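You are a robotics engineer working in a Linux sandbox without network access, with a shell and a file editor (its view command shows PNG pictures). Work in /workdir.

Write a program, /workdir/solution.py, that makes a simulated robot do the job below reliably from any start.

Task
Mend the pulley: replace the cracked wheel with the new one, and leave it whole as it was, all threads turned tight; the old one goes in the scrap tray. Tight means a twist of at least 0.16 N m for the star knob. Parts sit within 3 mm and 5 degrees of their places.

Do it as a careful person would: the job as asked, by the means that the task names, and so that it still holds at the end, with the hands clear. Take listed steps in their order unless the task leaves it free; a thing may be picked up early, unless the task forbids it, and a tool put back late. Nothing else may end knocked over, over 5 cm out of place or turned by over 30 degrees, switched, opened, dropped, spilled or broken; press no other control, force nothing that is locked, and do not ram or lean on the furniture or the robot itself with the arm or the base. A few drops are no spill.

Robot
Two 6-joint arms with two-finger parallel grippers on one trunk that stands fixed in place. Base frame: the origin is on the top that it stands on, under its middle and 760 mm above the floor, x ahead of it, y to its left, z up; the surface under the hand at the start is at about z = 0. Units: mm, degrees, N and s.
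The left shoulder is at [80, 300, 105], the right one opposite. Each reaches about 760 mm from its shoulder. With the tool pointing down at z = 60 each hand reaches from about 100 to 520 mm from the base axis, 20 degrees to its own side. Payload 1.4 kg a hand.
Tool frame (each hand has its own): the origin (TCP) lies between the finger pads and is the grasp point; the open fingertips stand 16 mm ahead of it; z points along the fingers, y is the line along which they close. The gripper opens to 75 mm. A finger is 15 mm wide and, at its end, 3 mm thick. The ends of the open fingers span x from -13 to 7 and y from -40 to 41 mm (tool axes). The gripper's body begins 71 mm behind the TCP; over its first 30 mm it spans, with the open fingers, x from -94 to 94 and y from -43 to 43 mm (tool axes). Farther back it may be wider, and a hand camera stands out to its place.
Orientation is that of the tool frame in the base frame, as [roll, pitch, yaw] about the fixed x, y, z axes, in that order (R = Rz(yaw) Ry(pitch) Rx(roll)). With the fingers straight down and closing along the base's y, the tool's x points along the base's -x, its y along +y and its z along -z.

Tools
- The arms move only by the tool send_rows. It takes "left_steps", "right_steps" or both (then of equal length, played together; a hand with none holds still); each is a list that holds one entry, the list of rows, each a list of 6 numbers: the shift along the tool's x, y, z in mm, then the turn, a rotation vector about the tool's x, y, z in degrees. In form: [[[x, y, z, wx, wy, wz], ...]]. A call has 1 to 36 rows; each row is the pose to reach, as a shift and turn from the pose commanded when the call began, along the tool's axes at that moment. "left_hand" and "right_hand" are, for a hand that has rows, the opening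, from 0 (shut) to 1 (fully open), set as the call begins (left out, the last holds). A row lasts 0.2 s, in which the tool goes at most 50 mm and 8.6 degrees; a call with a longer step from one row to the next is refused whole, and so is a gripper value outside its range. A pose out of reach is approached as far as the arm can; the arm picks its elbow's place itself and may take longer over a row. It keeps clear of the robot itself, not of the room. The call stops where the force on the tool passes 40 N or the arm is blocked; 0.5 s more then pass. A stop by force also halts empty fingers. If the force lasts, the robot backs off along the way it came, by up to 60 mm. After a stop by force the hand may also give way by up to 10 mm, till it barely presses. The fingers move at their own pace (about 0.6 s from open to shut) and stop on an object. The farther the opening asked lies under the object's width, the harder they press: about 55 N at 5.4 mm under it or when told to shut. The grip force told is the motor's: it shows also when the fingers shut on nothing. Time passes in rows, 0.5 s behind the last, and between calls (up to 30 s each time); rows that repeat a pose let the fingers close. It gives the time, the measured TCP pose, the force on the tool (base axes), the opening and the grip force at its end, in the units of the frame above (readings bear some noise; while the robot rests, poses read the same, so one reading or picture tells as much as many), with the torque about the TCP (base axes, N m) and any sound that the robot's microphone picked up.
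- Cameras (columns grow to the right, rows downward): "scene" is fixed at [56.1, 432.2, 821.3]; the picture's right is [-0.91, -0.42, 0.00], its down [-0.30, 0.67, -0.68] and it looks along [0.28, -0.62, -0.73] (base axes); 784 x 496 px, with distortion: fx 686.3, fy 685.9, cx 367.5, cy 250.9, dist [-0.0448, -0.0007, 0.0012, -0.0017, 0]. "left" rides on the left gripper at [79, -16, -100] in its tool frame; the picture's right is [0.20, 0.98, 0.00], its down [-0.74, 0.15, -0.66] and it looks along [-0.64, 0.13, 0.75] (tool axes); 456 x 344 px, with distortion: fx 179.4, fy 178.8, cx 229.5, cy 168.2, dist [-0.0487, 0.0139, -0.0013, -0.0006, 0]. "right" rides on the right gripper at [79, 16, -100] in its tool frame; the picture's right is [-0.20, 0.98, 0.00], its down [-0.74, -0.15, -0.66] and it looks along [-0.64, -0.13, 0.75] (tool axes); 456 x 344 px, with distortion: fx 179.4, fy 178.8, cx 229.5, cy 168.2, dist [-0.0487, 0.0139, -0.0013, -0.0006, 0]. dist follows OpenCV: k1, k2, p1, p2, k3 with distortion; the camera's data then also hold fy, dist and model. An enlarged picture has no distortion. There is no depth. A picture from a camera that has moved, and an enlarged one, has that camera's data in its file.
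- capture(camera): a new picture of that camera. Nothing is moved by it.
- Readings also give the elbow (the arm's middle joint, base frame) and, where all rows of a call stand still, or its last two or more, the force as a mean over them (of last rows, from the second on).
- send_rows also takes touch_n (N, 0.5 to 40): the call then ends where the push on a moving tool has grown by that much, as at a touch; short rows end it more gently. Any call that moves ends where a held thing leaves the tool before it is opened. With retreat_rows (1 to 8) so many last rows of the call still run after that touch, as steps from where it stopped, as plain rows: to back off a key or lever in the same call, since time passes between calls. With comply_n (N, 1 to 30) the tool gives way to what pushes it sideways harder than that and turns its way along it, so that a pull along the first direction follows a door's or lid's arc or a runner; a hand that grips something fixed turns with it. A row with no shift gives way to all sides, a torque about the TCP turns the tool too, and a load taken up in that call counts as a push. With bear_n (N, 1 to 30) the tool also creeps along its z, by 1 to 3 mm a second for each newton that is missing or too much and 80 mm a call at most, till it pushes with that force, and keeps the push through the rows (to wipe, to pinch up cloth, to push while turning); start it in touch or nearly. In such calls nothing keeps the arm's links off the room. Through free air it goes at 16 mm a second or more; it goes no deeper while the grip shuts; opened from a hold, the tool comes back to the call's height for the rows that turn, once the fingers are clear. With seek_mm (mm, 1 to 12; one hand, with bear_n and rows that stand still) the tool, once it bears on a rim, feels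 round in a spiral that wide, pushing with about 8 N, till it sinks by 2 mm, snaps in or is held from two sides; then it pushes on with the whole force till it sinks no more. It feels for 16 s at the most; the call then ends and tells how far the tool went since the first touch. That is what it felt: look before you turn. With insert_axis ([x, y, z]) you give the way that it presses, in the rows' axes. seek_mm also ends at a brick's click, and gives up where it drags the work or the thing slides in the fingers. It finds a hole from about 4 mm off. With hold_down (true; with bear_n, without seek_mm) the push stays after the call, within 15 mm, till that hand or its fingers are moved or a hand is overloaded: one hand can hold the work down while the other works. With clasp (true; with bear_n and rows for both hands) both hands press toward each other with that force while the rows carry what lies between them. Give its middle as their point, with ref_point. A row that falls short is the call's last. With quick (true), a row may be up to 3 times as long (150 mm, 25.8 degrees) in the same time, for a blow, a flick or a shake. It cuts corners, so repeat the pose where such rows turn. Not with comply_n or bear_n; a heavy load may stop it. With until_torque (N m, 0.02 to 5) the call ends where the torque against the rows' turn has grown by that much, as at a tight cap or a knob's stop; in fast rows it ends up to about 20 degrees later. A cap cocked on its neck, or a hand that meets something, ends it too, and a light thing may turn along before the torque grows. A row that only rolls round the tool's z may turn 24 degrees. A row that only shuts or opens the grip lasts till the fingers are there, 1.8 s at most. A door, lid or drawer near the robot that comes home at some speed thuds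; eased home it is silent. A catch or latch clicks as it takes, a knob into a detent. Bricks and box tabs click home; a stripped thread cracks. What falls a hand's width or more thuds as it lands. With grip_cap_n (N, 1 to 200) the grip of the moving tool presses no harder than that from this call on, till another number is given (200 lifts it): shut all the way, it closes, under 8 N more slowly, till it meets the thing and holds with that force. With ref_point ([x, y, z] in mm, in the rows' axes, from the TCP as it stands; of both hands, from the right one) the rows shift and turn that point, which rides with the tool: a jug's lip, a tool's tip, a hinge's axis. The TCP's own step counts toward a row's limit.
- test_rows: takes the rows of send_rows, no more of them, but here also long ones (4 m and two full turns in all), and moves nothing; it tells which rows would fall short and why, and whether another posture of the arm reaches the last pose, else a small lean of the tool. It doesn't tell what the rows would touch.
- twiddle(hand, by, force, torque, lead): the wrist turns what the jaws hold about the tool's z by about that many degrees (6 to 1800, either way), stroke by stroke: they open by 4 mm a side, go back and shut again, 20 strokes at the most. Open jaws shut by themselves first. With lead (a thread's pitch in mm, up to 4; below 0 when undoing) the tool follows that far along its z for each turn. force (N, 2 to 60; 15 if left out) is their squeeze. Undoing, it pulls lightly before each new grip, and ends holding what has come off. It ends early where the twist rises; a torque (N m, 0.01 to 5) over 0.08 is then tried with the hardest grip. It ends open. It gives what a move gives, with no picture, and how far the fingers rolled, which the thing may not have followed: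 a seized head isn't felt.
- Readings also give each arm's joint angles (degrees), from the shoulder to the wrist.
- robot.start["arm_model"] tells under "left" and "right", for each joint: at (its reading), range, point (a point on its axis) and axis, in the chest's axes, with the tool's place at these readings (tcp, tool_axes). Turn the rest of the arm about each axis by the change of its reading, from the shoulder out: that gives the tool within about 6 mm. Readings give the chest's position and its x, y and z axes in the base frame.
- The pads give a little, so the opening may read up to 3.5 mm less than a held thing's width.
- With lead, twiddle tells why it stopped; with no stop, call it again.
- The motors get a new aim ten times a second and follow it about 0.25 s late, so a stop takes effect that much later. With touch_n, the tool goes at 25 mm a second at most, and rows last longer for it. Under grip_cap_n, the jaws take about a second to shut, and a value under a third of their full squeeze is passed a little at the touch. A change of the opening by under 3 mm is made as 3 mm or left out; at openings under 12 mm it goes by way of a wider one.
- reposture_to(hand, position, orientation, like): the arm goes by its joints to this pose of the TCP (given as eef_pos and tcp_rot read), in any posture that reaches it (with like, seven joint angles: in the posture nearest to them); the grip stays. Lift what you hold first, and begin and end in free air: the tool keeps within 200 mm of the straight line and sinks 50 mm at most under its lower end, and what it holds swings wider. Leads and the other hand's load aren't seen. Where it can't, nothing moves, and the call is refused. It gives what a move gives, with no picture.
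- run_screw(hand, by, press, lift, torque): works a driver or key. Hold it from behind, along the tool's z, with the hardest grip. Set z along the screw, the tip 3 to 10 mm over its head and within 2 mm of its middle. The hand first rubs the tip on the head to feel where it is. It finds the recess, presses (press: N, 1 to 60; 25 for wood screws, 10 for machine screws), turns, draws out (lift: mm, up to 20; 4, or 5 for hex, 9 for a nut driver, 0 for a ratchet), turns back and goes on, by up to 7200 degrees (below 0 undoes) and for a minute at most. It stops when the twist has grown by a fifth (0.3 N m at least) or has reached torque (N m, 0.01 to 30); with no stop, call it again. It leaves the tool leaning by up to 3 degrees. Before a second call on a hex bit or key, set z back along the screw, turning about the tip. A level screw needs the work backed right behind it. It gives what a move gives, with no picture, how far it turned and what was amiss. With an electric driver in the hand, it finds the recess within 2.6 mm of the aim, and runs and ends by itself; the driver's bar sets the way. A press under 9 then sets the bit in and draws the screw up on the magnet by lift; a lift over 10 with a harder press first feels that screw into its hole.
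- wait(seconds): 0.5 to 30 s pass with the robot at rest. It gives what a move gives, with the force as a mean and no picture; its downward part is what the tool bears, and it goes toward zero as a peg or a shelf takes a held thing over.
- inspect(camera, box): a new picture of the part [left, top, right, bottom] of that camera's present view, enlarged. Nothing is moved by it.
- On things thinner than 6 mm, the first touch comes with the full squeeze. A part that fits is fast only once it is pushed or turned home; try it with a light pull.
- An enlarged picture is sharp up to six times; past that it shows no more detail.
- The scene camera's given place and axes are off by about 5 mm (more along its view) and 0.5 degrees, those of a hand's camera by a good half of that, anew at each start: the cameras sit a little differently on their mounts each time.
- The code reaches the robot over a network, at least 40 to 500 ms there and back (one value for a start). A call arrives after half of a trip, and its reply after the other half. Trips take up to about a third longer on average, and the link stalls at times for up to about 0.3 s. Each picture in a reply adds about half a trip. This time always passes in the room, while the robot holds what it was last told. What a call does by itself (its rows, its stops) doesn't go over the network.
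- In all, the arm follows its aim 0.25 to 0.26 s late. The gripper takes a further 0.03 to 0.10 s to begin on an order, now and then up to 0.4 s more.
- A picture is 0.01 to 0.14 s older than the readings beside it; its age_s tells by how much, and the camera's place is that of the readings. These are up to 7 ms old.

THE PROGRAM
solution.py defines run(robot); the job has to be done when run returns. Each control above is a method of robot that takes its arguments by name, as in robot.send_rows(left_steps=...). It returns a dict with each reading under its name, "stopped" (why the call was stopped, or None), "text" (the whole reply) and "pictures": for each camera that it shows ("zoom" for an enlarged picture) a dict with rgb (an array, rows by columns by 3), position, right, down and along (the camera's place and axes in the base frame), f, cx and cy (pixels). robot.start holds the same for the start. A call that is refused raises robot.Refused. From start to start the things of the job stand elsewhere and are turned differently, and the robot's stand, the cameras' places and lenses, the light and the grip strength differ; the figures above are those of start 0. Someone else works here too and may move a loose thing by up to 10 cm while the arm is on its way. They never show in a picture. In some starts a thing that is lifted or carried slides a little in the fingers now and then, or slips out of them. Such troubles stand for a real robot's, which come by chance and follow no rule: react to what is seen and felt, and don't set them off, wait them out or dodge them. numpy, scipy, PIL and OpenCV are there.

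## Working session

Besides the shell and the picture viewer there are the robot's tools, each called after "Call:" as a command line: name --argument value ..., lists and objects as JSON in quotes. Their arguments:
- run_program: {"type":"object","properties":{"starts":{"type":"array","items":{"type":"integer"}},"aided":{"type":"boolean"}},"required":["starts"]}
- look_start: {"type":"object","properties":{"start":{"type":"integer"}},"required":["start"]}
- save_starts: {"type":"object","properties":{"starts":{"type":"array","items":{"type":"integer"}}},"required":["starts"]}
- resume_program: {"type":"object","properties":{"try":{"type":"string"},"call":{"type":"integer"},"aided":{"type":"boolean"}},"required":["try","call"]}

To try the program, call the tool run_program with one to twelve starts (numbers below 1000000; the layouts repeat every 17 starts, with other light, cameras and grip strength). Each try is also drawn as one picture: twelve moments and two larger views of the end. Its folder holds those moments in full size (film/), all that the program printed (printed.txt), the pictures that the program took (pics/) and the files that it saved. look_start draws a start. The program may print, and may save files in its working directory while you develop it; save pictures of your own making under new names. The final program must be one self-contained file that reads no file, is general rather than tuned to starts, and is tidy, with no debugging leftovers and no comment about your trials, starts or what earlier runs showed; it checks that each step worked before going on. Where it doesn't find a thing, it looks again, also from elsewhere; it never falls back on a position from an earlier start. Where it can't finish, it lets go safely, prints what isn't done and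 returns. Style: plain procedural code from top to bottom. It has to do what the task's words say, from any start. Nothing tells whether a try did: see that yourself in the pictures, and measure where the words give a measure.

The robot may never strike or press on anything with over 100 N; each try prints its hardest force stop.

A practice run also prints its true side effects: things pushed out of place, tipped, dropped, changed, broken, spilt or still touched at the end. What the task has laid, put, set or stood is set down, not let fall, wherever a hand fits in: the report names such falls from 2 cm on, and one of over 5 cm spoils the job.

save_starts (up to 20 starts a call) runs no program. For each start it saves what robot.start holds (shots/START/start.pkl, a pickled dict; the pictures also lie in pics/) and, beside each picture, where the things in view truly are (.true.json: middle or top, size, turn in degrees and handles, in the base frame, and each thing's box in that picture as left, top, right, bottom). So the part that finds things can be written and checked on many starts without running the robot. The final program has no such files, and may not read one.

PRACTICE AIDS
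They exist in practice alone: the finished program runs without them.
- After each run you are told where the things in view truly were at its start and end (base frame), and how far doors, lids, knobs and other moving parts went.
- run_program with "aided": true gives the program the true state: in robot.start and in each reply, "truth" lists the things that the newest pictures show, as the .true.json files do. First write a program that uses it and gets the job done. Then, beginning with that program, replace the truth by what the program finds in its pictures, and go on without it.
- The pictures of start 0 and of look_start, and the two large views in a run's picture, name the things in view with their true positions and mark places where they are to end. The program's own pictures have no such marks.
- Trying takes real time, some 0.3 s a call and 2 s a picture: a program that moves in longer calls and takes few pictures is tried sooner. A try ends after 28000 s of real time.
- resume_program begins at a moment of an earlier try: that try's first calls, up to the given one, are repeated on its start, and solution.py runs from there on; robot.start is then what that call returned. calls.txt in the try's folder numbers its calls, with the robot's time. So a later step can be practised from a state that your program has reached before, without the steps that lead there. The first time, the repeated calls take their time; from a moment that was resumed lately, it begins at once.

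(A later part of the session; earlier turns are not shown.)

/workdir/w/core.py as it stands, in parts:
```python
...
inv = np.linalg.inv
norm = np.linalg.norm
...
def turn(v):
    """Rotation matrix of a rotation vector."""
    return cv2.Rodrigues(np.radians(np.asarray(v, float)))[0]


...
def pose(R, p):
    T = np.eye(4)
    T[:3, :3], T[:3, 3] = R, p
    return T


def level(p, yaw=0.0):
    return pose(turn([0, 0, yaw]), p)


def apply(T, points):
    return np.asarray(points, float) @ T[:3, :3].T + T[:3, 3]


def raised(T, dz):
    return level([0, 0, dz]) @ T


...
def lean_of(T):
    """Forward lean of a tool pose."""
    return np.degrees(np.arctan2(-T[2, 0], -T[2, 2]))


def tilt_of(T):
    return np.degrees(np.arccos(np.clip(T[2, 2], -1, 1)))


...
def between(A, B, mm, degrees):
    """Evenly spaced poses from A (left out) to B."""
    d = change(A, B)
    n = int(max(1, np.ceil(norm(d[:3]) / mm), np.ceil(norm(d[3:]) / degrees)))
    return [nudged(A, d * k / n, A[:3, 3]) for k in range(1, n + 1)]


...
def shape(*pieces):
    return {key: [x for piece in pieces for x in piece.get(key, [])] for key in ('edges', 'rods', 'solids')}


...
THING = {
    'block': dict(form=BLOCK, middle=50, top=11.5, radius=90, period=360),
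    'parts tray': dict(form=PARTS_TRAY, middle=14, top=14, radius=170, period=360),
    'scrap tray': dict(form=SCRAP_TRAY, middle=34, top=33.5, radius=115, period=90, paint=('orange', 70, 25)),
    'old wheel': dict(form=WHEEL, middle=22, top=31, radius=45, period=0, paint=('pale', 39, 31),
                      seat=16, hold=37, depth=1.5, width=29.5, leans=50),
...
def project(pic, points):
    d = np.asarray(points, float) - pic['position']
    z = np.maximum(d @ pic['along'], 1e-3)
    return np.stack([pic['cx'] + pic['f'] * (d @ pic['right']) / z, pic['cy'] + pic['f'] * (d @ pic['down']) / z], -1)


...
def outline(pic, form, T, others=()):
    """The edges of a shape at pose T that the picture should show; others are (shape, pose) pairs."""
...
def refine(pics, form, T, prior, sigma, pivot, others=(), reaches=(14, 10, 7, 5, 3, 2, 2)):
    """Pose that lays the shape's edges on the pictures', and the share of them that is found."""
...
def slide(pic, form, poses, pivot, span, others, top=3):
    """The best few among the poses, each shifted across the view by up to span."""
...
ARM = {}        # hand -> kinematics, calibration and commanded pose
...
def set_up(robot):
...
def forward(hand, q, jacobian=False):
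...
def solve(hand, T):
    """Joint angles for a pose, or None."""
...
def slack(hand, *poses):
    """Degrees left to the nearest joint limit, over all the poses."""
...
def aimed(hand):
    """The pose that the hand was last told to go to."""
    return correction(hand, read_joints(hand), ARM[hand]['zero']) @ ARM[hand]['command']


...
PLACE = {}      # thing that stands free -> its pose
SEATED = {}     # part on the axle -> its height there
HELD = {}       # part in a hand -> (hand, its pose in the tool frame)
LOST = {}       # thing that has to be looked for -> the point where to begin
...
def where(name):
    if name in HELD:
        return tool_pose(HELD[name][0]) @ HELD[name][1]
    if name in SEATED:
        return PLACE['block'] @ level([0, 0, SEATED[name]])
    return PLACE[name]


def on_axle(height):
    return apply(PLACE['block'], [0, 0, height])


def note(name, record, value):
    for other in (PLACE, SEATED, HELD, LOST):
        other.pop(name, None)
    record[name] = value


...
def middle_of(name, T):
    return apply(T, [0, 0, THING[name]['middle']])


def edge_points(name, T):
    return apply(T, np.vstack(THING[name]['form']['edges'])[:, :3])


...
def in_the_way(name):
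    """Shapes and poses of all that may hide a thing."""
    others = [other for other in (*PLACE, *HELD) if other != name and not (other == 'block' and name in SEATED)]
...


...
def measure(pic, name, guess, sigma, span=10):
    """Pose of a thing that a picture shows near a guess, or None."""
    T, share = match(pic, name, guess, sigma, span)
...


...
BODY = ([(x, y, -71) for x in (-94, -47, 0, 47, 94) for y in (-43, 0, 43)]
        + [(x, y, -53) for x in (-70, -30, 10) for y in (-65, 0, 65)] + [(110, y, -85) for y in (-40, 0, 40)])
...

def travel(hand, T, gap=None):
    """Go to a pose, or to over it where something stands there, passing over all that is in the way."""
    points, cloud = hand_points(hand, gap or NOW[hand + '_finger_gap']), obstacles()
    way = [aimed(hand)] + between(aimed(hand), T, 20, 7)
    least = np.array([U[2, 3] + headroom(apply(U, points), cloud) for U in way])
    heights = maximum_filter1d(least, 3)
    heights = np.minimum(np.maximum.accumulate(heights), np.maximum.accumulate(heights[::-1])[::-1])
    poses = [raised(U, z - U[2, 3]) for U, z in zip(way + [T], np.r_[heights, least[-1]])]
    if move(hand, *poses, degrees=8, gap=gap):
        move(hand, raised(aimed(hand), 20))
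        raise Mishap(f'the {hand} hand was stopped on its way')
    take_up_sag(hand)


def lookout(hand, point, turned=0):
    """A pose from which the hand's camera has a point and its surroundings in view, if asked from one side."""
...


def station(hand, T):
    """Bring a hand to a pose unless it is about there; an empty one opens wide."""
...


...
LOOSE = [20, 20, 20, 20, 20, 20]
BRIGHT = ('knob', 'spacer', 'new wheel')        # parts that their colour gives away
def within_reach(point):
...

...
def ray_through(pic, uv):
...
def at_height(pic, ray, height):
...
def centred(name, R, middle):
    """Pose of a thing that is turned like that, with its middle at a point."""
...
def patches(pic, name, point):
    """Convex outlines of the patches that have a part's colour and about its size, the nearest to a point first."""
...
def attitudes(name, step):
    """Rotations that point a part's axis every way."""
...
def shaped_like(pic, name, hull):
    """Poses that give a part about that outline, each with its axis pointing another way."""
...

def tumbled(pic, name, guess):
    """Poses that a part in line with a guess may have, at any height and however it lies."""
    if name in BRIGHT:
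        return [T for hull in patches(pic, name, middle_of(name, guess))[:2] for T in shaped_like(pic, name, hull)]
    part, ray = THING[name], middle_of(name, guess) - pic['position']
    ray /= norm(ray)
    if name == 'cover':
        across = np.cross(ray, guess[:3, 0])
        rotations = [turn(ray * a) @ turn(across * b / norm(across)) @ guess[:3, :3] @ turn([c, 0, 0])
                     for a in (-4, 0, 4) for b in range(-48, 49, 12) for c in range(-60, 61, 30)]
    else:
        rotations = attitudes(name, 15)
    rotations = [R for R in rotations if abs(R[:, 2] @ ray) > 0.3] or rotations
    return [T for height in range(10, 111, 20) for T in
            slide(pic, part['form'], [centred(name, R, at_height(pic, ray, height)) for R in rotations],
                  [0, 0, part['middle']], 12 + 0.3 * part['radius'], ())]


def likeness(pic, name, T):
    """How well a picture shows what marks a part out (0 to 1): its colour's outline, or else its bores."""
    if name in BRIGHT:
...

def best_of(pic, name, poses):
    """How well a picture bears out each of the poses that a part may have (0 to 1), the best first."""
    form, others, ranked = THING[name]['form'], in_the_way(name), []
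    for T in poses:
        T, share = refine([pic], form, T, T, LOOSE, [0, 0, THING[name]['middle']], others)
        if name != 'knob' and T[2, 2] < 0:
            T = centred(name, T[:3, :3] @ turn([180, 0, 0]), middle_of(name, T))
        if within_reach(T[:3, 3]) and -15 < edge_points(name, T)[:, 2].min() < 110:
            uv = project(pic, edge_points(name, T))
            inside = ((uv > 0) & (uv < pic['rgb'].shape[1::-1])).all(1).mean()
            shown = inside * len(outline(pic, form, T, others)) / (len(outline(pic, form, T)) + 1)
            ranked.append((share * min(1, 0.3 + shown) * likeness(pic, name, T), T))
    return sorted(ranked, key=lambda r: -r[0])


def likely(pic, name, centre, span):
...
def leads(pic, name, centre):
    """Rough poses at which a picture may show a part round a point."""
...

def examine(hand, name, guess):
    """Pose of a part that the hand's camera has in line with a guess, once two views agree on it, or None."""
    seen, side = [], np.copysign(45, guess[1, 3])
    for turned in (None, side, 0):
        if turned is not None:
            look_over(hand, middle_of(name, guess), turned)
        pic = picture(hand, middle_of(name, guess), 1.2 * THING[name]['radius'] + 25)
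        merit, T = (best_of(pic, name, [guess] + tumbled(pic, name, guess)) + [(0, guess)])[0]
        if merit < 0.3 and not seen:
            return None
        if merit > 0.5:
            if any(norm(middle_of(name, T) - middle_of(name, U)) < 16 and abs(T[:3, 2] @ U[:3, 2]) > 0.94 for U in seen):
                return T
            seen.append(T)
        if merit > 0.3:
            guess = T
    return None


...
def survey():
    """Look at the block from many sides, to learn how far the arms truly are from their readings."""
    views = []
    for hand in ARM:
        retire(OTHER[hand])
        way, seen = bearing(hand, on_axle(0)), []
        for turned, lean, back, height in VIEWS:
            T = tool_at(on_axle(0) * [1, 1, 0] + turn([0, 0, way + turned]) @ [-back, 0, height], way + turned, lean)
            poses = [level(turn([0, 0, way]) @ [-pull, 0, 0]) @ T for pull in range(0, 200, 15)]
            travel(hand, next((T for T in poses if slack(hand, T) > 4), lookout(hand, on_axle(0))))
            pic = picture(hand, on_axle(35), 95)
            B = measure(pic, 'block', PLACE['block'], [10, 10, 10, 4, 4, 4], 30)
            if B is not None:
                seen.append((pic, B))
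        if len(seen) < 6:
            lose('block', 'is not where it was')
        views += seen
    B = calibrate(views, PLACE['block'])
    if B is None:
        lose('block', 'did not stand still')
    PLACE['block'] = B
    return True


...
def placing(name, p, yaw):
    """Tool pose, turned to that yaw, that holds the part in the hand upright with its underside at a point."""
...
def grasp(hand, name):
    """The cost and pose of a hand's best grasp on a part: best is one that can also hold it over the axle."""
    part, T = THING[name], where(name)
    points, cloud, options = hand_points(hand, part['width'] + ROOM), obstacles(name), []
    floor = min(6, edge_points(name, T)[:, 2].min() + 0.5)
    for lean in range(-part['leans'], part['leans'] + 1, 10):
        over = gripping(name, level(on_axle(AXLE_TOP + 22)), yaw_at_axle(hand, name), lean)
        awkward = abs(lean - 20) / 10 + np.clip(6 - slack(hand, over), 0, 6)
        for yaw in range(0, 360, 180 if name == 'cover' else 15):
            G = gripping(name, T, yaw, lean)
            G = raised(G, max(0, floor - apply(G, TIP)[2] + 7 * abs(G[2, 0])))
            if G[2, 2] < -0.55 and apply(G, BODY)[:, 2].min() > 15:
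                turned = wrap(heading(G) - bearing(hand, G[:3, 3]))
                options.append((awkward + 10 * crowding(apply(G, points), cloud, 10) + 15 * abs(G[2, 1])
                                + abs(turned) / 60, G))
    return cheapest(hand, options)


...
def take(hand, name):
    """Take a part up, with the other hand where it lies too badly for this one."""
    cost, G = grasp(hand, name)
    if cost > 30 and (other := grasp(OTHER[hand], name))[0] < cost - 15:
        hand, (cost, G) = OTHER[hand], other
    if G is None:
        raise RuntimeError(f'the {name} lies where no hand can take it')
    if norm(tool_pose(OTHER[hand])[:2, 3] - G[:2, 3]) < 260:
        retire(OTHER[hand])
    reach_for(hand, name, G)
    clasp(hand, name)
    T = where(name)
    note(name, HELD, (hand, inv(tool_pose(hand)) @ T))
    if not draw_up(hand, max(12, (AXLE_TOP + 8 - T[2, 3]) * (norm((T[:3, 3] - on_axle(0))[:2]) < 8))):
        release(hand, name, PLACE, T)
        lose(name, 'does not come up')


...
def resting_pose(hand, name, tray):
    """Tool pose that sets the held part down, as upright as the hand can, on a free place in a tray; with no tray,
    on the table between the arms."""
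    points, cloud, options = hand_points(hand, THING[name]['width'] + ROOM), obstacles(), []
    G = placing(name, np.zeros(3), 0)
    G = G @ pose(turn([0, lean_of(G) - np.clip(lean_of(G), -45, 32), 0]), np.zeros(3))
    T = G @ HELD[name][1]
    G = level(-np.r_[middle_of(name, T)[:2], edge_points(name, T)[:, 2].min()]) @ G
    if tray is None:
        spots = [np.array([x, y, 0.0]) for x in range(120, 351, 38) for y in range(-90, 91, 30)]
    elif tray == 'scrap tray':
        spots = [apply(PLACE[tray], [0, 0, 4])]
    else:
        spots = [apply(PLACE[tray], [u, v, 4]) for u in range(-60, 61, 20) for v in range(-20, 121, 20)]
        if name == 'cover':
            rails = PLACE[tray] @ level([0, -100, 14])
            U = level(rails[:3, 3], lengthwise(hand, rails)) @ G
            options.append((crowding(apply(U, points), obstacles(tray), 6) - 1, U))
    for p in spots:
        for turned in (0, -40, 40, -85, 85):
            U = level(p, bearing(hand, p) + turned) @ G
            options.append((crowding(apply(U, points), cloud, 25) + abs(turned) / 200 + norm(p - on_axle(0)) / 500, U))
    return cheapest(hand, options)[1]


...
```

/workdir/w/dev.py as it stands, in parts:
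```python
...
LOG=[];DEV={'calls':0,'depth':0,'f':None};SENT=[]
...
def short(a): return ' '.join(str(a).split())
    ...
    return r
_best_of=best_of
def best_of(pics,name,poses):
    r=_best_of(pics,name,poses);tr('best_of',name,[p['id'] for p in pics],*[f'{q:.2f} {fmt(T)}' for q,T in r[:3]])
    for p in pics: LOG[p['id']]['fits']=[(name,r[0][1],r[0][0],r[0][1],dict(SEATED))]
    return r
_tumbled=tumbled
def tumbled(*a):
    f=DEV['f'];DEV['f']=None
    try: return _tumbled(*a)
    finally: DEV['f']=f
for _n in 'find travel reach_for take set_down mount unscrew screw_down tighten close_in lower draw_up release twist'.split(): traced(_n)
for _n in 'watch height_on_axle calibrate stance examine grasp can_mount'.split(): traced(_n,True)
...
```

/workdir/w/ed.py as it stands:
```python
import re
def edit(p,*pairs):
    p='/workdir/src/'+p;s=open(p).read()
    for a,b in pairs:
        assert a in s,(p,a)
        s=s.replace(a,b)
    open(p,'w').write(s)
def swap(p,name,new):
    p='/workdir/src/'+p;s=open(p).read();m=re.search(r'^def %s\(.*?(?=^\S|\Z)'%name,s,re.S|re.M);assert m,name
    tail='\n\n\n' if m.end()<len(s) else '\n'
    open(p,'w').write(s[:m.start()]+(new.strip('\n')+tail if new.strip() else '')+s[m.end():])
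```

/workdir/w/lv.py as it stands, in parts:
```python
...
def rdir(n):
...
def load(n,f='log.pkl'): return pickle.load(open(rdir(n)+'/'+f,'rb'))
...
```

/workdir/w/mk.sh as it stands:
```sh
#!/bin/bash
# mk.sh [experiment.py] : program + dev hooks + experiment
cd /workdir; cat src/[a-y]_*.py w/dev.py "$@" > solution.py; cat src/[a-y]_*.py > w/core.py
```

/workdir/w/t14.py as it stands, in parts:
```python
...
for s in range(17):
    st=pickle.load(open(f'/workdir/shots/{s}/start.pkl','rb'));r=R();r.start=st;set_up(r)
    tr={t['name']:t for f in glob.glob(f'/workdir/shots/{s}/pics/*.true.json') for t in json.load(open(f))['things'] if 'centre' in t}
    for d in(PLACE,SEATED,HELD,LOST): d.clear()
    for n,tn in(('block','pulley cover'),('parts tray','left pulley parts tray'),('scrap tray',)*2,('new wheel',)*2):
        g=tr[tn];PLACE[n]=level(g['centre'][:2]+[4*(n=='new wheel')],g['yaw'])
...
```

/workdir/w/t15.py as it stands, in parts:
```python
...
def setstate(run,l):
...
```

View /workdir/w/a.png

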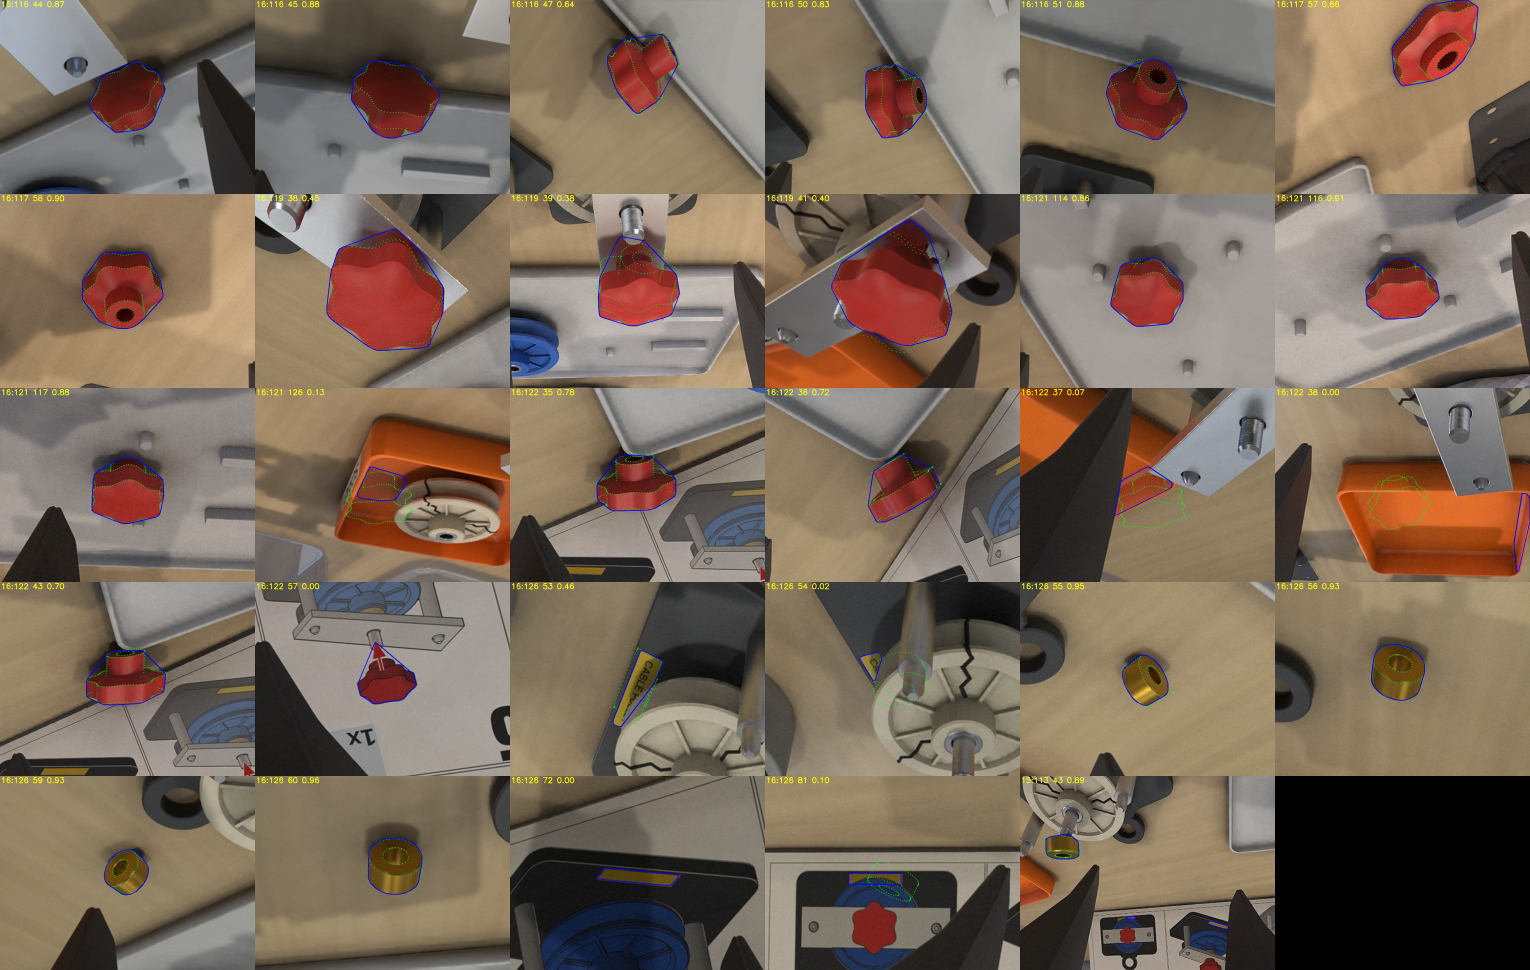

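```bash
cd /workdir; python3 - <<'E'
import sys;sys.path.insert(0,'w')
from ed import *
swap('h_find.py','tumbled','''
def tumbled(pic, name, guess):
    """Poses that a part in line with a guess may have, at any height and however it lies."""
    part, ray, poses = THING[name], middle_of(name, guess) - pic['position'], []
    ray /= norm(ray)
    if name in BRIGHT:
        poses = [T for hull in patches(pic, name, middle_of(name, guess))[:2] for T in shaped_like(pic, name, hull)]
        rotations = attitudes(name, 360)
    elif name == 'cover':
        across = np.cross(ray, guess[:3, 0])
        rotations = [turn(ray * a) @ turn(across * b / norm(across)) @ guess[:3, :3] @ turn([c, 0, 0])
                     for a in (-4, 0, 4) for b in range(-48, 49, 12) for c in range(-60, 61, 30)]
    else:
        rotations = attitudes(name, 15)
    rotations = [R for R in rotations if abs(R[:, 2] @ ray) > 0.3] or rotations
    for height in range(10, 111, 20):
        poses += slide(pic, part['form'], [centred(name, R, at_height(pic, ray, height)) for R in rotations],
                       [0, 0, part['middle']], 12 + 0.3 * part['radius'], ())
    return poses
''')
swap('h_find.py','best_of','''
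def best_of(pic, name, poses):
    """How well a picture bears out each of the poses that a part may have (0 to 1), the best first."""
    form, others, ranked = THING[name]['form'], in_the_way(name), []
    for T in poses:
        T, share = refine([pic], form, T, T, LOOSE, [0, 0, THING[name]['middle']], others)
        if name != 'knob' and T[2, 2] < 0:
            T = centred(name, T[:3, :3] @ turn([180, 0, 0]), middle_of(name, T))
        uv, lowest = project(pic, edge_points(name, T)), edge_points(name, T)[:, 2].min()
        if within_reach(T[:3, 3]) and -20 < lowest < 110:
            inside = ((uv > 0) & (uv < pic['rgb'].shape[1::-1])).all(1).mean()
            shown = inside * len(outline(pic, form, T, others)) / (len(outline(pic, form, T)) + 1)
            ranked.append((share * min(1, 0.3 + shown) * min(1, 1.15 + lowest / 25) * likeness(pic, name, T), T))
    return sorted(ranked, key=lambda r: -r[0])
''')
edit('h_find.py',("""            if any(norm(middle_of(name, T) - middle_of(name, U)) < 16 and abs(T[:3, 2] @ U[:3, 2]) > 0.94 for U in seen):
""","""            if any(alike(name, T, U) for U in seen):
"""),("def examine(",'''def alike(name, A, B):
    parallel = A[:3, 2] @ B[:3, 2]
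    return norm(middle_of(name, A) - middle_of(name, B)) < 16 and (parallel if name == 'knob' else abs(parallel)) > 0.94


def examine('''))
E
w/mk.sh; cd w; cat > t17.py <<'E'
# offline: leads on the wide pictures that follow a slip, then the close-ups
from ov import *
import core,time,re
from lv import rdir
from t15 import setstate
np.set_printoptions(precision=0)
for run in sys.argv[1:]:
    L=load(run);lines=open(rdir(run)+'/trace.txt').read().split('\n');name=None
    for ln in lines:
        m=re.search(r' find (cover|old wheel|new wheel|knob|spacer)',ln)
        if m: name=m.group(1)
        m=re.search(r'best_of .*? \[(\d+)\]',ln)
        if m and name:
            i=int(m.group(1));l=L[i-1];setstate(run,l);pic=l['pic'];t0=time.time()
            spot=at_height(pic,ray_through(pic,(228,172)),20)*[1,1,0];gs=leads(pic,name,spot);txt=f'{run} {i} {name} leads {[g[:3,3].round().tolist() for g in gs]}'
            if gs:
                pic=L[i]['pic'];r=best_of(pic,name,[gs[0]]+tumbled(pic,name,gs[0]))
                txt+=' -> '+' '.join(f'{q:.2f} L{likeness(pic,name,T):.2f} {middle_of(name,T)} t{tilt_of(T):.0f}' for q,T in r[:1])
            print(txt,round(time.time()-t0),flush=True);name=None
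E
(python3 t17.py 16:115 16:121 16:126 > o1.txt 2>&1 &  python3 t17.py 16:123 16:124 16:119 > o2.txt 2>&1; wait); cat o1.txt o2.txt | cut -c1-170
```

```text
16:115 19 new wheel leads [[400.0, 264.0, 23.0]] -> 0.96 L0.98 [432. 264.  25.] t1 2
16:115 42 cover leads [[267.0, -4.0, 70.0], [289.0, -54.0, 63.0], [242.0, 36.0, 90.0]] -> 0.81 L0.97 [270.  -7.  71.] t13 3
16:115 50 cover leads [[274.0, -8.0, 67.0], [292.0, -24.0, 47.0], [295.0, -69.0, 70.0]] -> 0.82 L0.96 [279. -16.  64.] t19 4
16:115 60 spacer leads [[280.0, 18.0, 39.0], [212.0, -37.0, 39.0]] -> 0.90 L0.94 [263.  -1.  68.] t1 1
16:115 73 old wheel leads [[264.0, -0.0, 19.0], [276.0, -10.0, 6.0], [252.0, 1.0, -6.0]] -> 0.91 L0.97 [264.  -1.  40.] t1 3
16:115 81 new wheel leads [[406.0, 265.0, 23.0]] -> 0.93 L0.99 [431. 265.  24.] t1 2
16:115 94 spacer leads [[339.0, 307.0, 39.0]] -> 0.88 L0.92 [368. 311.  10.] t1 2
16:115 112 cover leads [[256.0, 241.0, 13.0], [238.0, 224.0, -10.0], [247.0, 183.0, 26.0]] -> 0.00 L0.00 [257. 241.  17.] t0 3
16:115 116 cover leads [] 2
16:115 123 cover leads [] 2
16:115 127 cover leads [[257.0, 188.0, 12.0], [232.0, 35.0, 86.0], [256.0, 127.0, 19.0]] -> 0.99 L1.00 [257. 188.  16.] t1 4
16:115 140 knob leads [[314.0, 260.0, 31.0]] -> 0.89 L0.97 [336. 259.  16.] t1 2
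16:121 19 new wheel leads [[335.0, 230.0, 23.0], [524.0, -21.0, 23.0]] -> 0.92 L0.99 [361. 226.  24.] t1 3
16:121 35 knob leads [[165.0, 100.0, 31.0]] -> 0.07 L0.19 [158.  91.   5.] t26 2
16:121 45 cover leads [[244.0, 57.0, 7.0], [244.0, -153.0, 66.0], [229.0, -89.0, 77.0]] -> 1.00 L1.00 [244.  58.  12.] t10 4
16:121 53 spacer leads [[318.0, -7.0, 39.0], [251.0, 42.0, 39.0]] -> 0.94 L0.95 [302.  10.  68.] t0 1
16:121 61 old wheel leads [[301.0, 8.0, 17.0], [257.0, 47.0, 67.0], [267.0, 66.0, 49.0]] -> 0.86 L0.97 [301.   9.  39.] t1 3
16:121 69 new wheel leads [[333.0, 213.0, 23.0]] -> 0.93 L0.99 [357. 208.  24.] t0 3
16:121 82 spacer leads [[285.0, 153.0, 39.0], [244.0, 55.0, 39.0], [486.0, 24.0, 39.0]] -> 0.89 L0.96 [308. 142.  15.] t26 2
16:121 95 cover leads [[206.0, 157.0, 13.0], [278.0, -7.0, 74.0], [254.0, 120.0, 10.0]] -> 0.99 L1.00 [206. 158.  17.] t1 5
16:121 114 knob leads [[252.0, 223.0, 31.0]] -> 0.87 L0.98 [272. 217.  17.] t1 3
16:126 19 new wheel leads [[340.0, 215.0, 23.0]] -> 0.92 L0.98 [370. 208.  20.] t1 3
16:126 39 cover leads [[139.0, 37.0, 42.0], [128.0, 1.0, 69.0], [153.0, -5.0, 85.0]] -> 0.28 L0.52 [136.  28.  52.] t19 4
16:126 45 cover leads [[163.0, 2.0, 71.0], [287.0, -103.0, 4.0], [254.0, -85.0, 17.0]] -> 0.92 L0.95 [164.   0.  73.] t2 4
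16:126 53 spacer leads [[117.0, 31.0, 39.0], [266.0, 54.0, 39.0]] -> 0.46 L0.65 [116.  39.  56.] t85 1
16:126 72 spacer leads [] 0
16:126 76 spacer leads [] 0
16:126 80 spacer leads [] 0
16:126 85 spacer leads [[475.0, -108.0, 39.0], [288.0, 1.0, 39.0]] -> 0.00 L0.00 [ 475. -108.   45.] t0 1
16:126 103 spacer leads [] 0
16:126 117 spacer leads [] 0
16:126 121 spacer leads [] 0
16:126 136 spacer leads [] 0
16:126 140 spacer leads [] 0
16:126 144 spacer leads [[481.0, -36.0, 39.0], [478.0, -54.0, 39.0]] -> 0.00 L0.00 [481. -36.  45.] t0 1
16:126 160 spacer leads [] 0
16:123 19 new wheel leads [[365.0, 233.0, 23.0]] -> 0.91 L0.99 [396. 229.  23.] t1 3
16:123 43 spacer leads [[385.0, 18.0, 39.0], [307.0, -45.0, 39.0], [484.0, -119.0, 39.0], [480.0, -141.0, 39.0]] -> 0.94 L0.95 [369.   4.  62.] t90 2
16:123 51 old wheel leads [[365.0, -37.0, 17.0], [325.0, -66.0, 58.0], [351.0, -51.0, 29.0]] -> 0.83 L0.94 [365. -37.  39.] t1 3
16:123 59 new wheel leads [[371.0, 232.0, 23.0]] -> 0.92 L0.99 [396. 229.  24.] t1 3
16:123 87 cover leads [[230.0, 202.0, 12.0], [448.0, 193.0, 97.0], [499.0, 25.0, 52.0]] -> 0.99 L1.00 [230. 202.  16.] t0 4
16:123 103 knob leads [[307.0, 177.0, 31.0]] -> 0.91 L0.99 [330. 168.  16.] t1 2
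16:124 19 new wheel leads [[411.0, 274.0, 23.0]] -> 0.92 L0.99 [444. 275.  25.] t1 3
16:124 35 knob leads [[323.0, -40.0, 31.0]] -> 0.88 L0.99 [261.  31. 104.] t0 3
16:124 48 cover leads [[226.0, 129.0, 9.0], [350.0, -68.0, 47.0], [186.0, 84.0, 28.0]] -> 0.99 L1.00 [227. 128.  13.] t9 5
16:124 60 old wheel leads [[260.0, 31.0, 17.0], [245.0, 61.0, 17.0], [216.0, 88.0, 73.0]] -> 0.89 L0.97 [261.  31.  38.] t1 4
16:124 72 new wheel leads [[385.0, 229.0, 23.0]] -> 0.91 L0.99 [410. 227.  25.] t1 3
16:124 85 spacer leads [[345.0, 301.0, 39.0]] -> 0.91 L0.94 [374. 305.  11.] t1 2
16:124 98 cover leads [[269.0, 244.0, 12.0], [232.0, 228.0, 16.0], [273.0, 300.0, 5.0]] -> 1.00 L1.00 [269. 244.  16.] t0 4
16:119 19 new wheel leads [[360.0, 156.0, 23.0]] -> 0.94 L0.97 [390. 144.  24.] t1 2
16:119 38 knob leads [[314.0, -22.0, 31.0]] -> 0.77 L0.93 [273. -39.  96.] t1 2
```

```bash
cd /workdir; python3 - <<'E'
import sys;sys.path.insert(0,'w')
from ed import *
edit('g_way.py',("def travel(hand, T, gap=None):",'''def way_to(hand, T):
    """Poses from the hand's to T: on a straight line where the joints allow it, else with the joints turning evenly."""
    way = [aimed(hand)] + between(aimed(hand), T, 20, 7)
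    start, end = solve(hand, way[0]), solve(hand, T)
    if start is None or end is None or (slack(hand, *way) > 0 and abs(end[5] - start[5]) < 150):
        return way
    return [forward(hand, q) for q in np.linspace(start, end, int(np.abs(end - start).max() / 4) + 2)]


def travel(hand, T, gap=None):'''),("    way = [aimed(hand)] + between(aimed(hand), T, 20, 7)\n    least","    way = way_to(hand, T)\n    least"))
edit('j_hand.py',
("range(-part['leans'], part['leans'] + 1, 10):","range(-part['leans'], part['leans'] + 1, 5):"),
("awkward = abs(lean - 20) / 10 + np.clip(6 - slack(hand, over), 0, 6)","awkward = abs(lean - 20) / 10 + np.clip(6 - slack(hand, over), 0, 6) + max(0, abs(lean) - 145)"),
("apply(G, BODY)[:, 2].min() > 15:","apply(G, BODY)[:, 2].min() > 10:"),
("""    G = placing(name, np.zeros(3), 0)
    G = G @ pose(turn([0, lean_of(G) - np.clip(lean_of(G), -45, 32), 0]), np.zeros(3))
    T = G @ HELD[name][1]
    G = level(-np.r_[middle_of(name, T)[:2], edge_points(name, T)[:, 2].min()]) @ G
""","""    upright = placing(name, np.zeros(3), 0)
    for most in range(48, 19, -2):
        G = upright @ pose(turn([0, lean_of(upright) - np.clip(lean_of(upright), -most, most), 0]), np.zeros(3))
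        T = G @ HELD[name][1]
        G = level(-np.r_[middle_of(name, T)[:2], edge_points(name, T)[:, 2].min()]) @ G
        if apply(G, BODY)[:, 2].min() > 13:
            break
"""),
("norm((T[:3, 3] - on_axle(0))[:2]) < 8","norm((T[:3, 3] - on_axle(0))[:2]) < 14"))
E
w/mk.sh; cd w; cat > t18.py <<'E'
# offline: righting plans
from ov import *
import core,pickle,json,glob,time
np.set_printoptions(precision=0)
class R: pass
def untool(T):
    y,l,s=Rotation.from_matrix(T[:3,:3]@np.diag([-1.,1,-1])).as_euler('ZYX',degrees=True)
    return np.r_[T[:3,3],y,-l,s]
worst={}
def move(hand,*poses,**k):
    s=min(slack(hand,T) for T in poses);worst['s']=min(worst.get('s',99),s);ARM[hand]['command']=poses[-1]
core.move=move;core.aimed=lambda h:ARM[h]['command'];core.tool_pose=lambda h:ARM[h]['command'];core.take_up_sag=lambda h:None
def lying(n,x,y,z,az,tilt):
    T=centred(n,turn([0,0,az])@turn([0,tilt,0]),np.array([x,y,0.]));return raised(T,z-edge_points(n,T)[:,2].min())
for s,n,x,y,az,tilt in eval(sys.argv[1]):
    s%=17
    st=pickle.load(open(f'/workdir/shots/{s}/start.pkl','rb'));r=R();r.start=st;set_up(r)
    tr={t['name']:t for f in glob.glob(f'/workdir/shots/{s}/pics/*.true.json') for t in json.load(open(f))['things'] if 'centre' in t}
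    for d in(PLACE,SEATED,HELD,LOST): d.clear()
    for m,tn in(('block','pulley cover'),('parts tray','left pulley parts tray'),('scrap tray',)*2,('new wheel',)*2):
        g=tr[tn];PLACE[m]=level(g['centre'][:2]+[4*(m=='new wheel')],g['yaw'])
    SEATED.update({'old wheel':16,'spacer':60,'cover':72,'knob':81});note(n,PLACE,lying(n,x,y,0,az,tilt));print(s,n,x,y,az,tilt)
    for k in range(5):
        h='left';worst.clear();c,G=grasp(h,n)
        if c>30 and (o:=grasp('right',n))[0]<c-15: h,(c,G)='right',o
        if G is None: print('   none');break
        station(h,lookout(h,PLACE[n][:3,3]));travel(h,G,60);ARM[h]['command']=G;note(n,HELD,(h,inv(G)@where(n)));s1=worst.pop('s')
        U=resting_pose(h,n,'parts tray' if h=='left' else None);travel(h,raised(U,20));move(h,U);T=where(n);t=tilt_of(T)
        print(f"   {h} c{c:.0f} {untool(G)} body {apply(G,BODY)[:,2].min():.0f} s{s1:.0f} -> {untool(U)} body {apply(U,BODY)[:,2].min():.0f} s{worst['s']:.0f} tilt {t:.0f}")
        note(n,PLACE,T);travel(h,aimed(h))
        if t<10 and h=='left': break
        t=(180 if t>113 else 90 if t>83 else 58 if t>32 else 0) if n=='knob' else 0 if t<60 else 90
        m=middle_of(n,T);note(n,PLACE,lying(n,m[0],m[1],4*(h=='left'),np.degrees(np.arctan2(T[1,2],T[0,2])),t))
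E
(python3 t18.py "[(117,'knob',110,108,0,180),(118,'knob',299,10,0,180),(120,'knob',295,60,0,180),(125,'knob',177,89,0,180),(116,'knob',230,160,-100,99)]" > o1.txt 2>&1 & python3 t18.py "[(122,'knob',439,130,-30,58),(122,'knob',380,-60,60,58),(122,'knob',200,-100,0,180),(126,'spacer',289,29,10,90),(126,'spacer',289,29,100,90),(126,'spacer',260,-70,50,90)]" > o2.txt 2>&1; wait); cat o1.txt o2.txt
```

```text
15 knob 110 108 0 180
   left c19 [ 108.  105.   17. -120.  -40.    0.] body 11 s3 -> [312. 253.  33. -96.  44.   0.] body 17 s7 tilt 96
   left c4 [310. 239.  30. -96. -40.   0.] body 24 s8 -> [311. 251.  30. -96.  42.   0.] body 19 s11 tilt 8
16 knob 299 10 0 180
   left c20 [302.  12.  17.  30. -35.  -0.] body 20 s6 -> [257. 167.  32. -75.  42.  -0.] body 21 s8 tilt 103
   left c6 [260. 154.  31. -75. -25.   0.] body 50 s3 -> [295. 225.  31. -58.  42.   0.] body 21 s6 tilt 23
   left c0 [294. 225.  29. -43.  20.   0.] body 64 s12 -> [ 258.  164.   29. -120.   20.    0.] body 64 s23 tilt 0
1 knob 295 60 0 180
   left c22 [296.  64.  17.  75. -35.  -0.] body 20 s6 -> [355. 258.  33. -49.  44.   0.] body 18 s19 tilt 101
   left c6 [364. 247.  31. -49. -20.   0.] body 57 s1 -> [358. 254.  31. -49.  42.   0.] body 21 s3 tilt 28
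   left c1 [357. 255.  29. -49.  20.  -0.] body 64 s18 -> [318. 195.  29. -62.  20.   0.] body 64 s37 tilt 0
6 knob 177 89 0 180
   left c29 [176.  91.  18. -60.  40.   0.] body 12 s7 -> [ 300.  219.   32. -102.  -42.    0.] body 22 s7 tilt 98
   left c7 [303. 234.  31.  78. -30.   0.] body 42 s8 -> [334. 289.  31. -42.  42.  -0.] body 20 s22 tilt 18
   left c1 [334. 289.  29. -42.  20.  -0.] body 64 s16 -> [301. 226.  29. -57.  20.   0.] body 64 s37 tilt 0
14 knob 230 160 -100 99
   left c22 [227. 151.  28. -96. -23.  16.] body 30 s8 -> [308. 199.  31.  63.  42.   0.] body 21 s8 tilt 33
   left c2 [312. 206.  30.  63. -28.   0.] body 44 s8 -> [269. 261.  29. -51.  30.   0.] body 43 s16 tilt 0
3 knob 439 130 -30 58
   left c4 [444. 127.  27. -30.   2.   0.] body 80 s5 -> [ 258.  233.   31. -104.   42.    0.] body 20 s6 tilt 18
   left c0 [257. 233.  29. -44.  20.   0.] body 64 s6 -> [258. 233.  29. -59.  20.   0.] body 64 s34 tilt 0
3 knob 380 -60 60 58
   left c8 [385. -52.  26.  78. -36.  16.] body 11 s-5 -> [258. 233.  29. -59.  20.   0.] body 64 s-3 tilt 0
3 knob 200 -100 0 180
   left c21 [ 196. -101.   17. -165.  -40.    0.] body 11 s6 -> [256. 236.  32. -59.  42.  -0.] body 22 s11 tilt 98
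   left c7 [263. 224.  31. -59. -30.  -0.] body 42 s2 -> [ 258.  233.   31. -104.   42.    0.] body 20 s2 tilt 18
   left c0 [257. 233.  29. -44.  20.   0.] body 64 s6 -> [258. 233.  29. -59.  20.   0.] body 64 s34 tilt 0
7 spacer 289 29 10 90
   left c6 [294.  30.  25.  10. -20.  -0.] body 51 s6 -> [271. 208.  26. -65.  40.   0.] body 20 s8 tilt 30
   left c0 [271. 202.  22. -20.  20.   0.] body 57 s11 -> [272. 204.  22. -65.  20.   0.] body 57 s37 tilt 0
7 spacer 289 29 100 90
   left c14 [288.  36.  24. -80.  35.   0.] body 28 s6 -> [ 271.  192.   23. -110.  -38.    0.] body 21 s10 tilt 17
   left c0 [271. 202.  22. -20.  20.   0.] body 57 s10 -> [272. 204.  22. -65.  20.   0.] body 57 s37 tilt 0
7 spacer 260 -70 50 90
   left c9 [266. -63.  22.  50. -40.   0.] body 16 s6 -> [271. 207.  23. -65.  38.   0.] body 21 s26 tilt 12
   left c0 [271. 202.  22. -20.  20.   0.] body 57 s11 -> [272. 204.  22. -65.  20.  -0.] body 57 s37 tilt 0
```

```bash
cd /workdir; grep -E "fit #|find|calibrate" runs/016_start117/trace.txt | head -42 | cut -c1-130; grep -c . runs/016_start117/trace.txt
```

```text
   0    0.0  fit #None scene block 0.82 [ 297.6 12.3 4.3 -106.1 0.5] d [ 0.1 -3.7 4.3 0.1 0.5 -0.3]
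   0    0.0  fit #None scene block 0.29 [ 432.4 66.4 16. -179.3 5.9] d [-9.5 -8. 15.8 -5.8 -1.2 -1.4]
   0    0.0  fit #None scene block 0.82 [ 297.6 12.5 4.1 -106.1 0.5] d [ -5.8 -27.4 4.1 0.1 0.5 -0.3]
   0    0.0  fit #None scene block 0.76 [297.5 12.5 4. 73.9 0.7] d [ 0.2 -1.5 3.9 0.1 0.6 1.7]
   0    0.0  fit #None scene block 0.34 [ 273.9 -174. 3.3 -94.6 12.6] d [-18.8 0.5 2.1 -1.4 -12.5 -6. ]
   1    6.0  find block
   4   13.3   fit #0 left block 0.88 [ 306.7 -13.8 20.3 -107.1 6.7] d [-13.3 9.3 20. -3.9 -5.4 -4.1]
   4   13.3   fit #0 left block 0.88 [ 306.7 -13.8 20.3 -107.1 6.6] d [-11.2 25.1 19.9 -4.3 -5. 4.6]
   4   13.3   fit #0 left block 0.80 [307. -14. 20.1 72.8 6.8] d [-26.9 15.1 19.8 -4.1 -5.4 -2.2]
   4   13.3   fit #0 left block 0.80 [307. -14. 20.2 72.8 6.8] d [-13.1 9.2 19.8 -4.1 -5.4 -2.2]
   4   13.3   fit #0 left block 0.80 [307. -14. 20.2 72.8 6.8] d [-13.1 27. 19.8 -4.4 -5.2 3.6]
   6   18.4   fit #1 left block 0.87 [ 305.1 -16.2 17. -107.3 6.4] d [-1.2 -2.3 -3.3 -0.1 0.5 -0.2]
   8   20.8  fit #2 left block 0.90 [ 305.6 -16.8 17.7 -107.4 6.5] d [ 0.5 -0.5 0.7 -0.1 -0.1 -0. ]
  10   24.4  fit #3 left block 0.82 [ 308.5 -6.5 9. -107.2 6.5] d [ 2.8 9.2 -7.9 0.6 -0.5 0.1]
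  12   27.6  fit #4 left block 0.80 [ 301. -9.1 8.1 -107.8 5.9] d [-3.7 6.9 -8.8 0.3 0.4 -0.5]
  14   31.4  fit #5 left block 0.89 [ 301.2 -10.1 9.8 -107.5 6. ] d [-3.5 6. -7.2 0.1 0.4 -0.1]
  16   35.4  fit #6 left block 0.89 [ 303.2 -17.2 14.3 -107.2 6.4] d [-1.4 -0.4 -2.6 -0.6 0.6 0.1]
  18   38.8  fit #7 left block 0.91 [ 304.4 -14.4 9.5 -107.6 6.3] d [-0.1 2.3 -7.5 -0.6 0.7 -0.3]
  20   41.6  fit #8 left block 0.88 [ 304.2 -15.6 9.2 -107.9 6. ] d [-0.1 0.9 -7.7 -0.4 0.9 -0.6]
  22   45.9  fit #9 left block 0.87 [ 305.1 -15.7 6.6 -107.4 6.4] d [ 0.3 0.9 -10.4 -0.3 0.4 -0.1]
  25   54.9  fit #10 right block 0.88 [ 294. 16.1 -7.8 -102.8 2. ] d [ -5.7 29.8 -24.5 2.8 6.4 4.3]
  27   58.5  fit #11 right block 0.91 [ 300.8 11.1 -5.8 -103.1 2.8] d [ 1.1 25.6 -22.5 1.8 6.4 3.9]
  29   61.5  fit #12 right block 0.92 [ 297.3 12.3 -4.9 -103.1 2.4] d [ -1.8 25.8 -21.6 3. 7.1 3.9]
  31   65.1  fit #13 right block 0.91 [ 294.2 17.9 -4.3 -102.8 2.3] d [ -4.9 30.9 -21. 3.5 7.1 4.3]
  33   69.1  fit #14 right block 0.47 [ 298.1 5.6 1.5 -102.4 1.7] d [ -3.8 19.2 -15.1 2.7 3.9 4.7]
  35   72.4  fit #15 right block 0.48 [ 296.5 8.7 8.3 -103.2 0.5] d [-4.6 20.7 -8.4 4.6 4.8 4. ]
  37   75.2  fit #16 right block 0.41 [ 295.3 5. 1.2 -105.3 4. ] d [ -6.3 14.1 -15.6 8.1 4.1 2.1]
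  39   79.8  fit #17 right block 0.94 [ 297.1 14. -3.8 -102.9 2. ] d [ -2.5 27.5 -20.5 3. 6.6 4.2]
  39   79.8  find block
  41   82.6   fit #18 right block 0.93 [ 295.9 15.2 -7.9 -102.9 2.1] d [ 6. 8.8 -7.9 -1.3 1.6 -0. ]
  41   82.6   fit #18 right block 0.32 [ 335.2 -106.7 4.8 -12.2 5.5] d [-6.5 1.4 4.5 -0.5 -5.5 -1.7]
  41   82.6   fit #18 right block 0.31 [ 330.5 -106.4 7.3 -11.9 4.2] d [ 7.9 -1.9 7.2 -1. -4.1 -1.4]
  41   82.6   fit #18 right block 0.30 [ 341.1 -108.1 8.6 -12. 2.9] d [-13.8 2. 8.5 1.6 -2.4 1.4]
  41   82.6   fit #18 right block 0.84 [295.5 15.2 -7.6 76.9 2.2] d [ 5.8 8.7 -7.7 -1.2 1.8 1.8]
  43   86.8   fit #19 right block 0.90 [ 297.1 15.8 -7.3 -102.9 1.9] d [ 1. 0.7 0.5 -0.1 -0.3 0.1]
  46   95.2  fit #20 left block 0.87 [ 307.4 -15. 19.4 -107.4 6.3] d [ 5. -28.4 26.5 -2.6 -6.2 -4.2]
  48   98.9  fit #21 left block 0.84 [ 309. -5.3 10.8 -107.3 6.5] d [ 6. -19.3 17.8 -1.9 -6.9 -4.2]
  50  102.0  fit #22 left block 0.81 [ 301.6 -8. 7.6 -107.9 6.1] d [ -0.6 -21.4 14.6 -2.6 -6. -4.7]
  52  105.6  fit #23 left block 0.90 [ 301. -9.1 8.7 -107.6 5.9] d [ -1. -22.6 15.8 -2.4 -5.8 -4.5]
  54  109.7  fit #24 left block 0.91 [ 304.5 -16. 17. -107.1 6.5] d [ 2.3 -29. 24. -3.1 -6.1 -4. ]
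  56  113.2  fit #25 left block 0.87 [ 305.3 -13.1 9.4 -107.6 6.2] d [ 3.5 -26.1 16.4 -3.1 -5.6 -4.4]
  58  116.0  fit #26 left block 0.49 [ 313.6 -3.7 -12.7 -107.7 2.7] d [ 16.3 -18.6 -5.4 -1.2 -0.4 -4.8]
573
```

```bash
cd /workdir; python3 - <<'E'
import sys;sys.path.insert(0,'w')
from ed import *
edit('h_find.py',("""            B = measure(pic, 'block', PLACE['block'], [10, 10, 10, 4, 4, 4], 30)
            if B is not None:
                seen.append((pic, B))
""","""            B = measure(pic, 'block', PLACE['block'], [10, 10, 10, 4, 4, 4], 40)
            if B is not None:
                PLACE['block'] = B
                seen.append((pic, B))
"""))
s=open('w/dev.py').read()
a=s.index('_best_of=best_of');b=s.index('for _n in \'find')
s=s[:a]+'''_best_of=best_of
def best_of(pic,name,poses):
    f=DEV['f'];DEV['f']=None
    try: r=_best_of(pic,name,poses)
    finally: DEV['f']=f
    tr('best_of',name,[pic['id']],*[f'{q:.2f} {short(middle_of(name,T))} t{tilt_of(T):.0f}' for q,T in r[:2]])
    if r: LOG[pic['id']]['fits']=[(name,r[0][1],r[0][0],r[0][1],dict(SEATED))]
    return r
'''+s[b:]
open('w/dev.py','w').write(s)
E
w/mk.sh w/stress.py; python3 -c "import solution"; python3 -m pyflakes w/core.py
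```

```text
python3.13: No module named pyflakes
```

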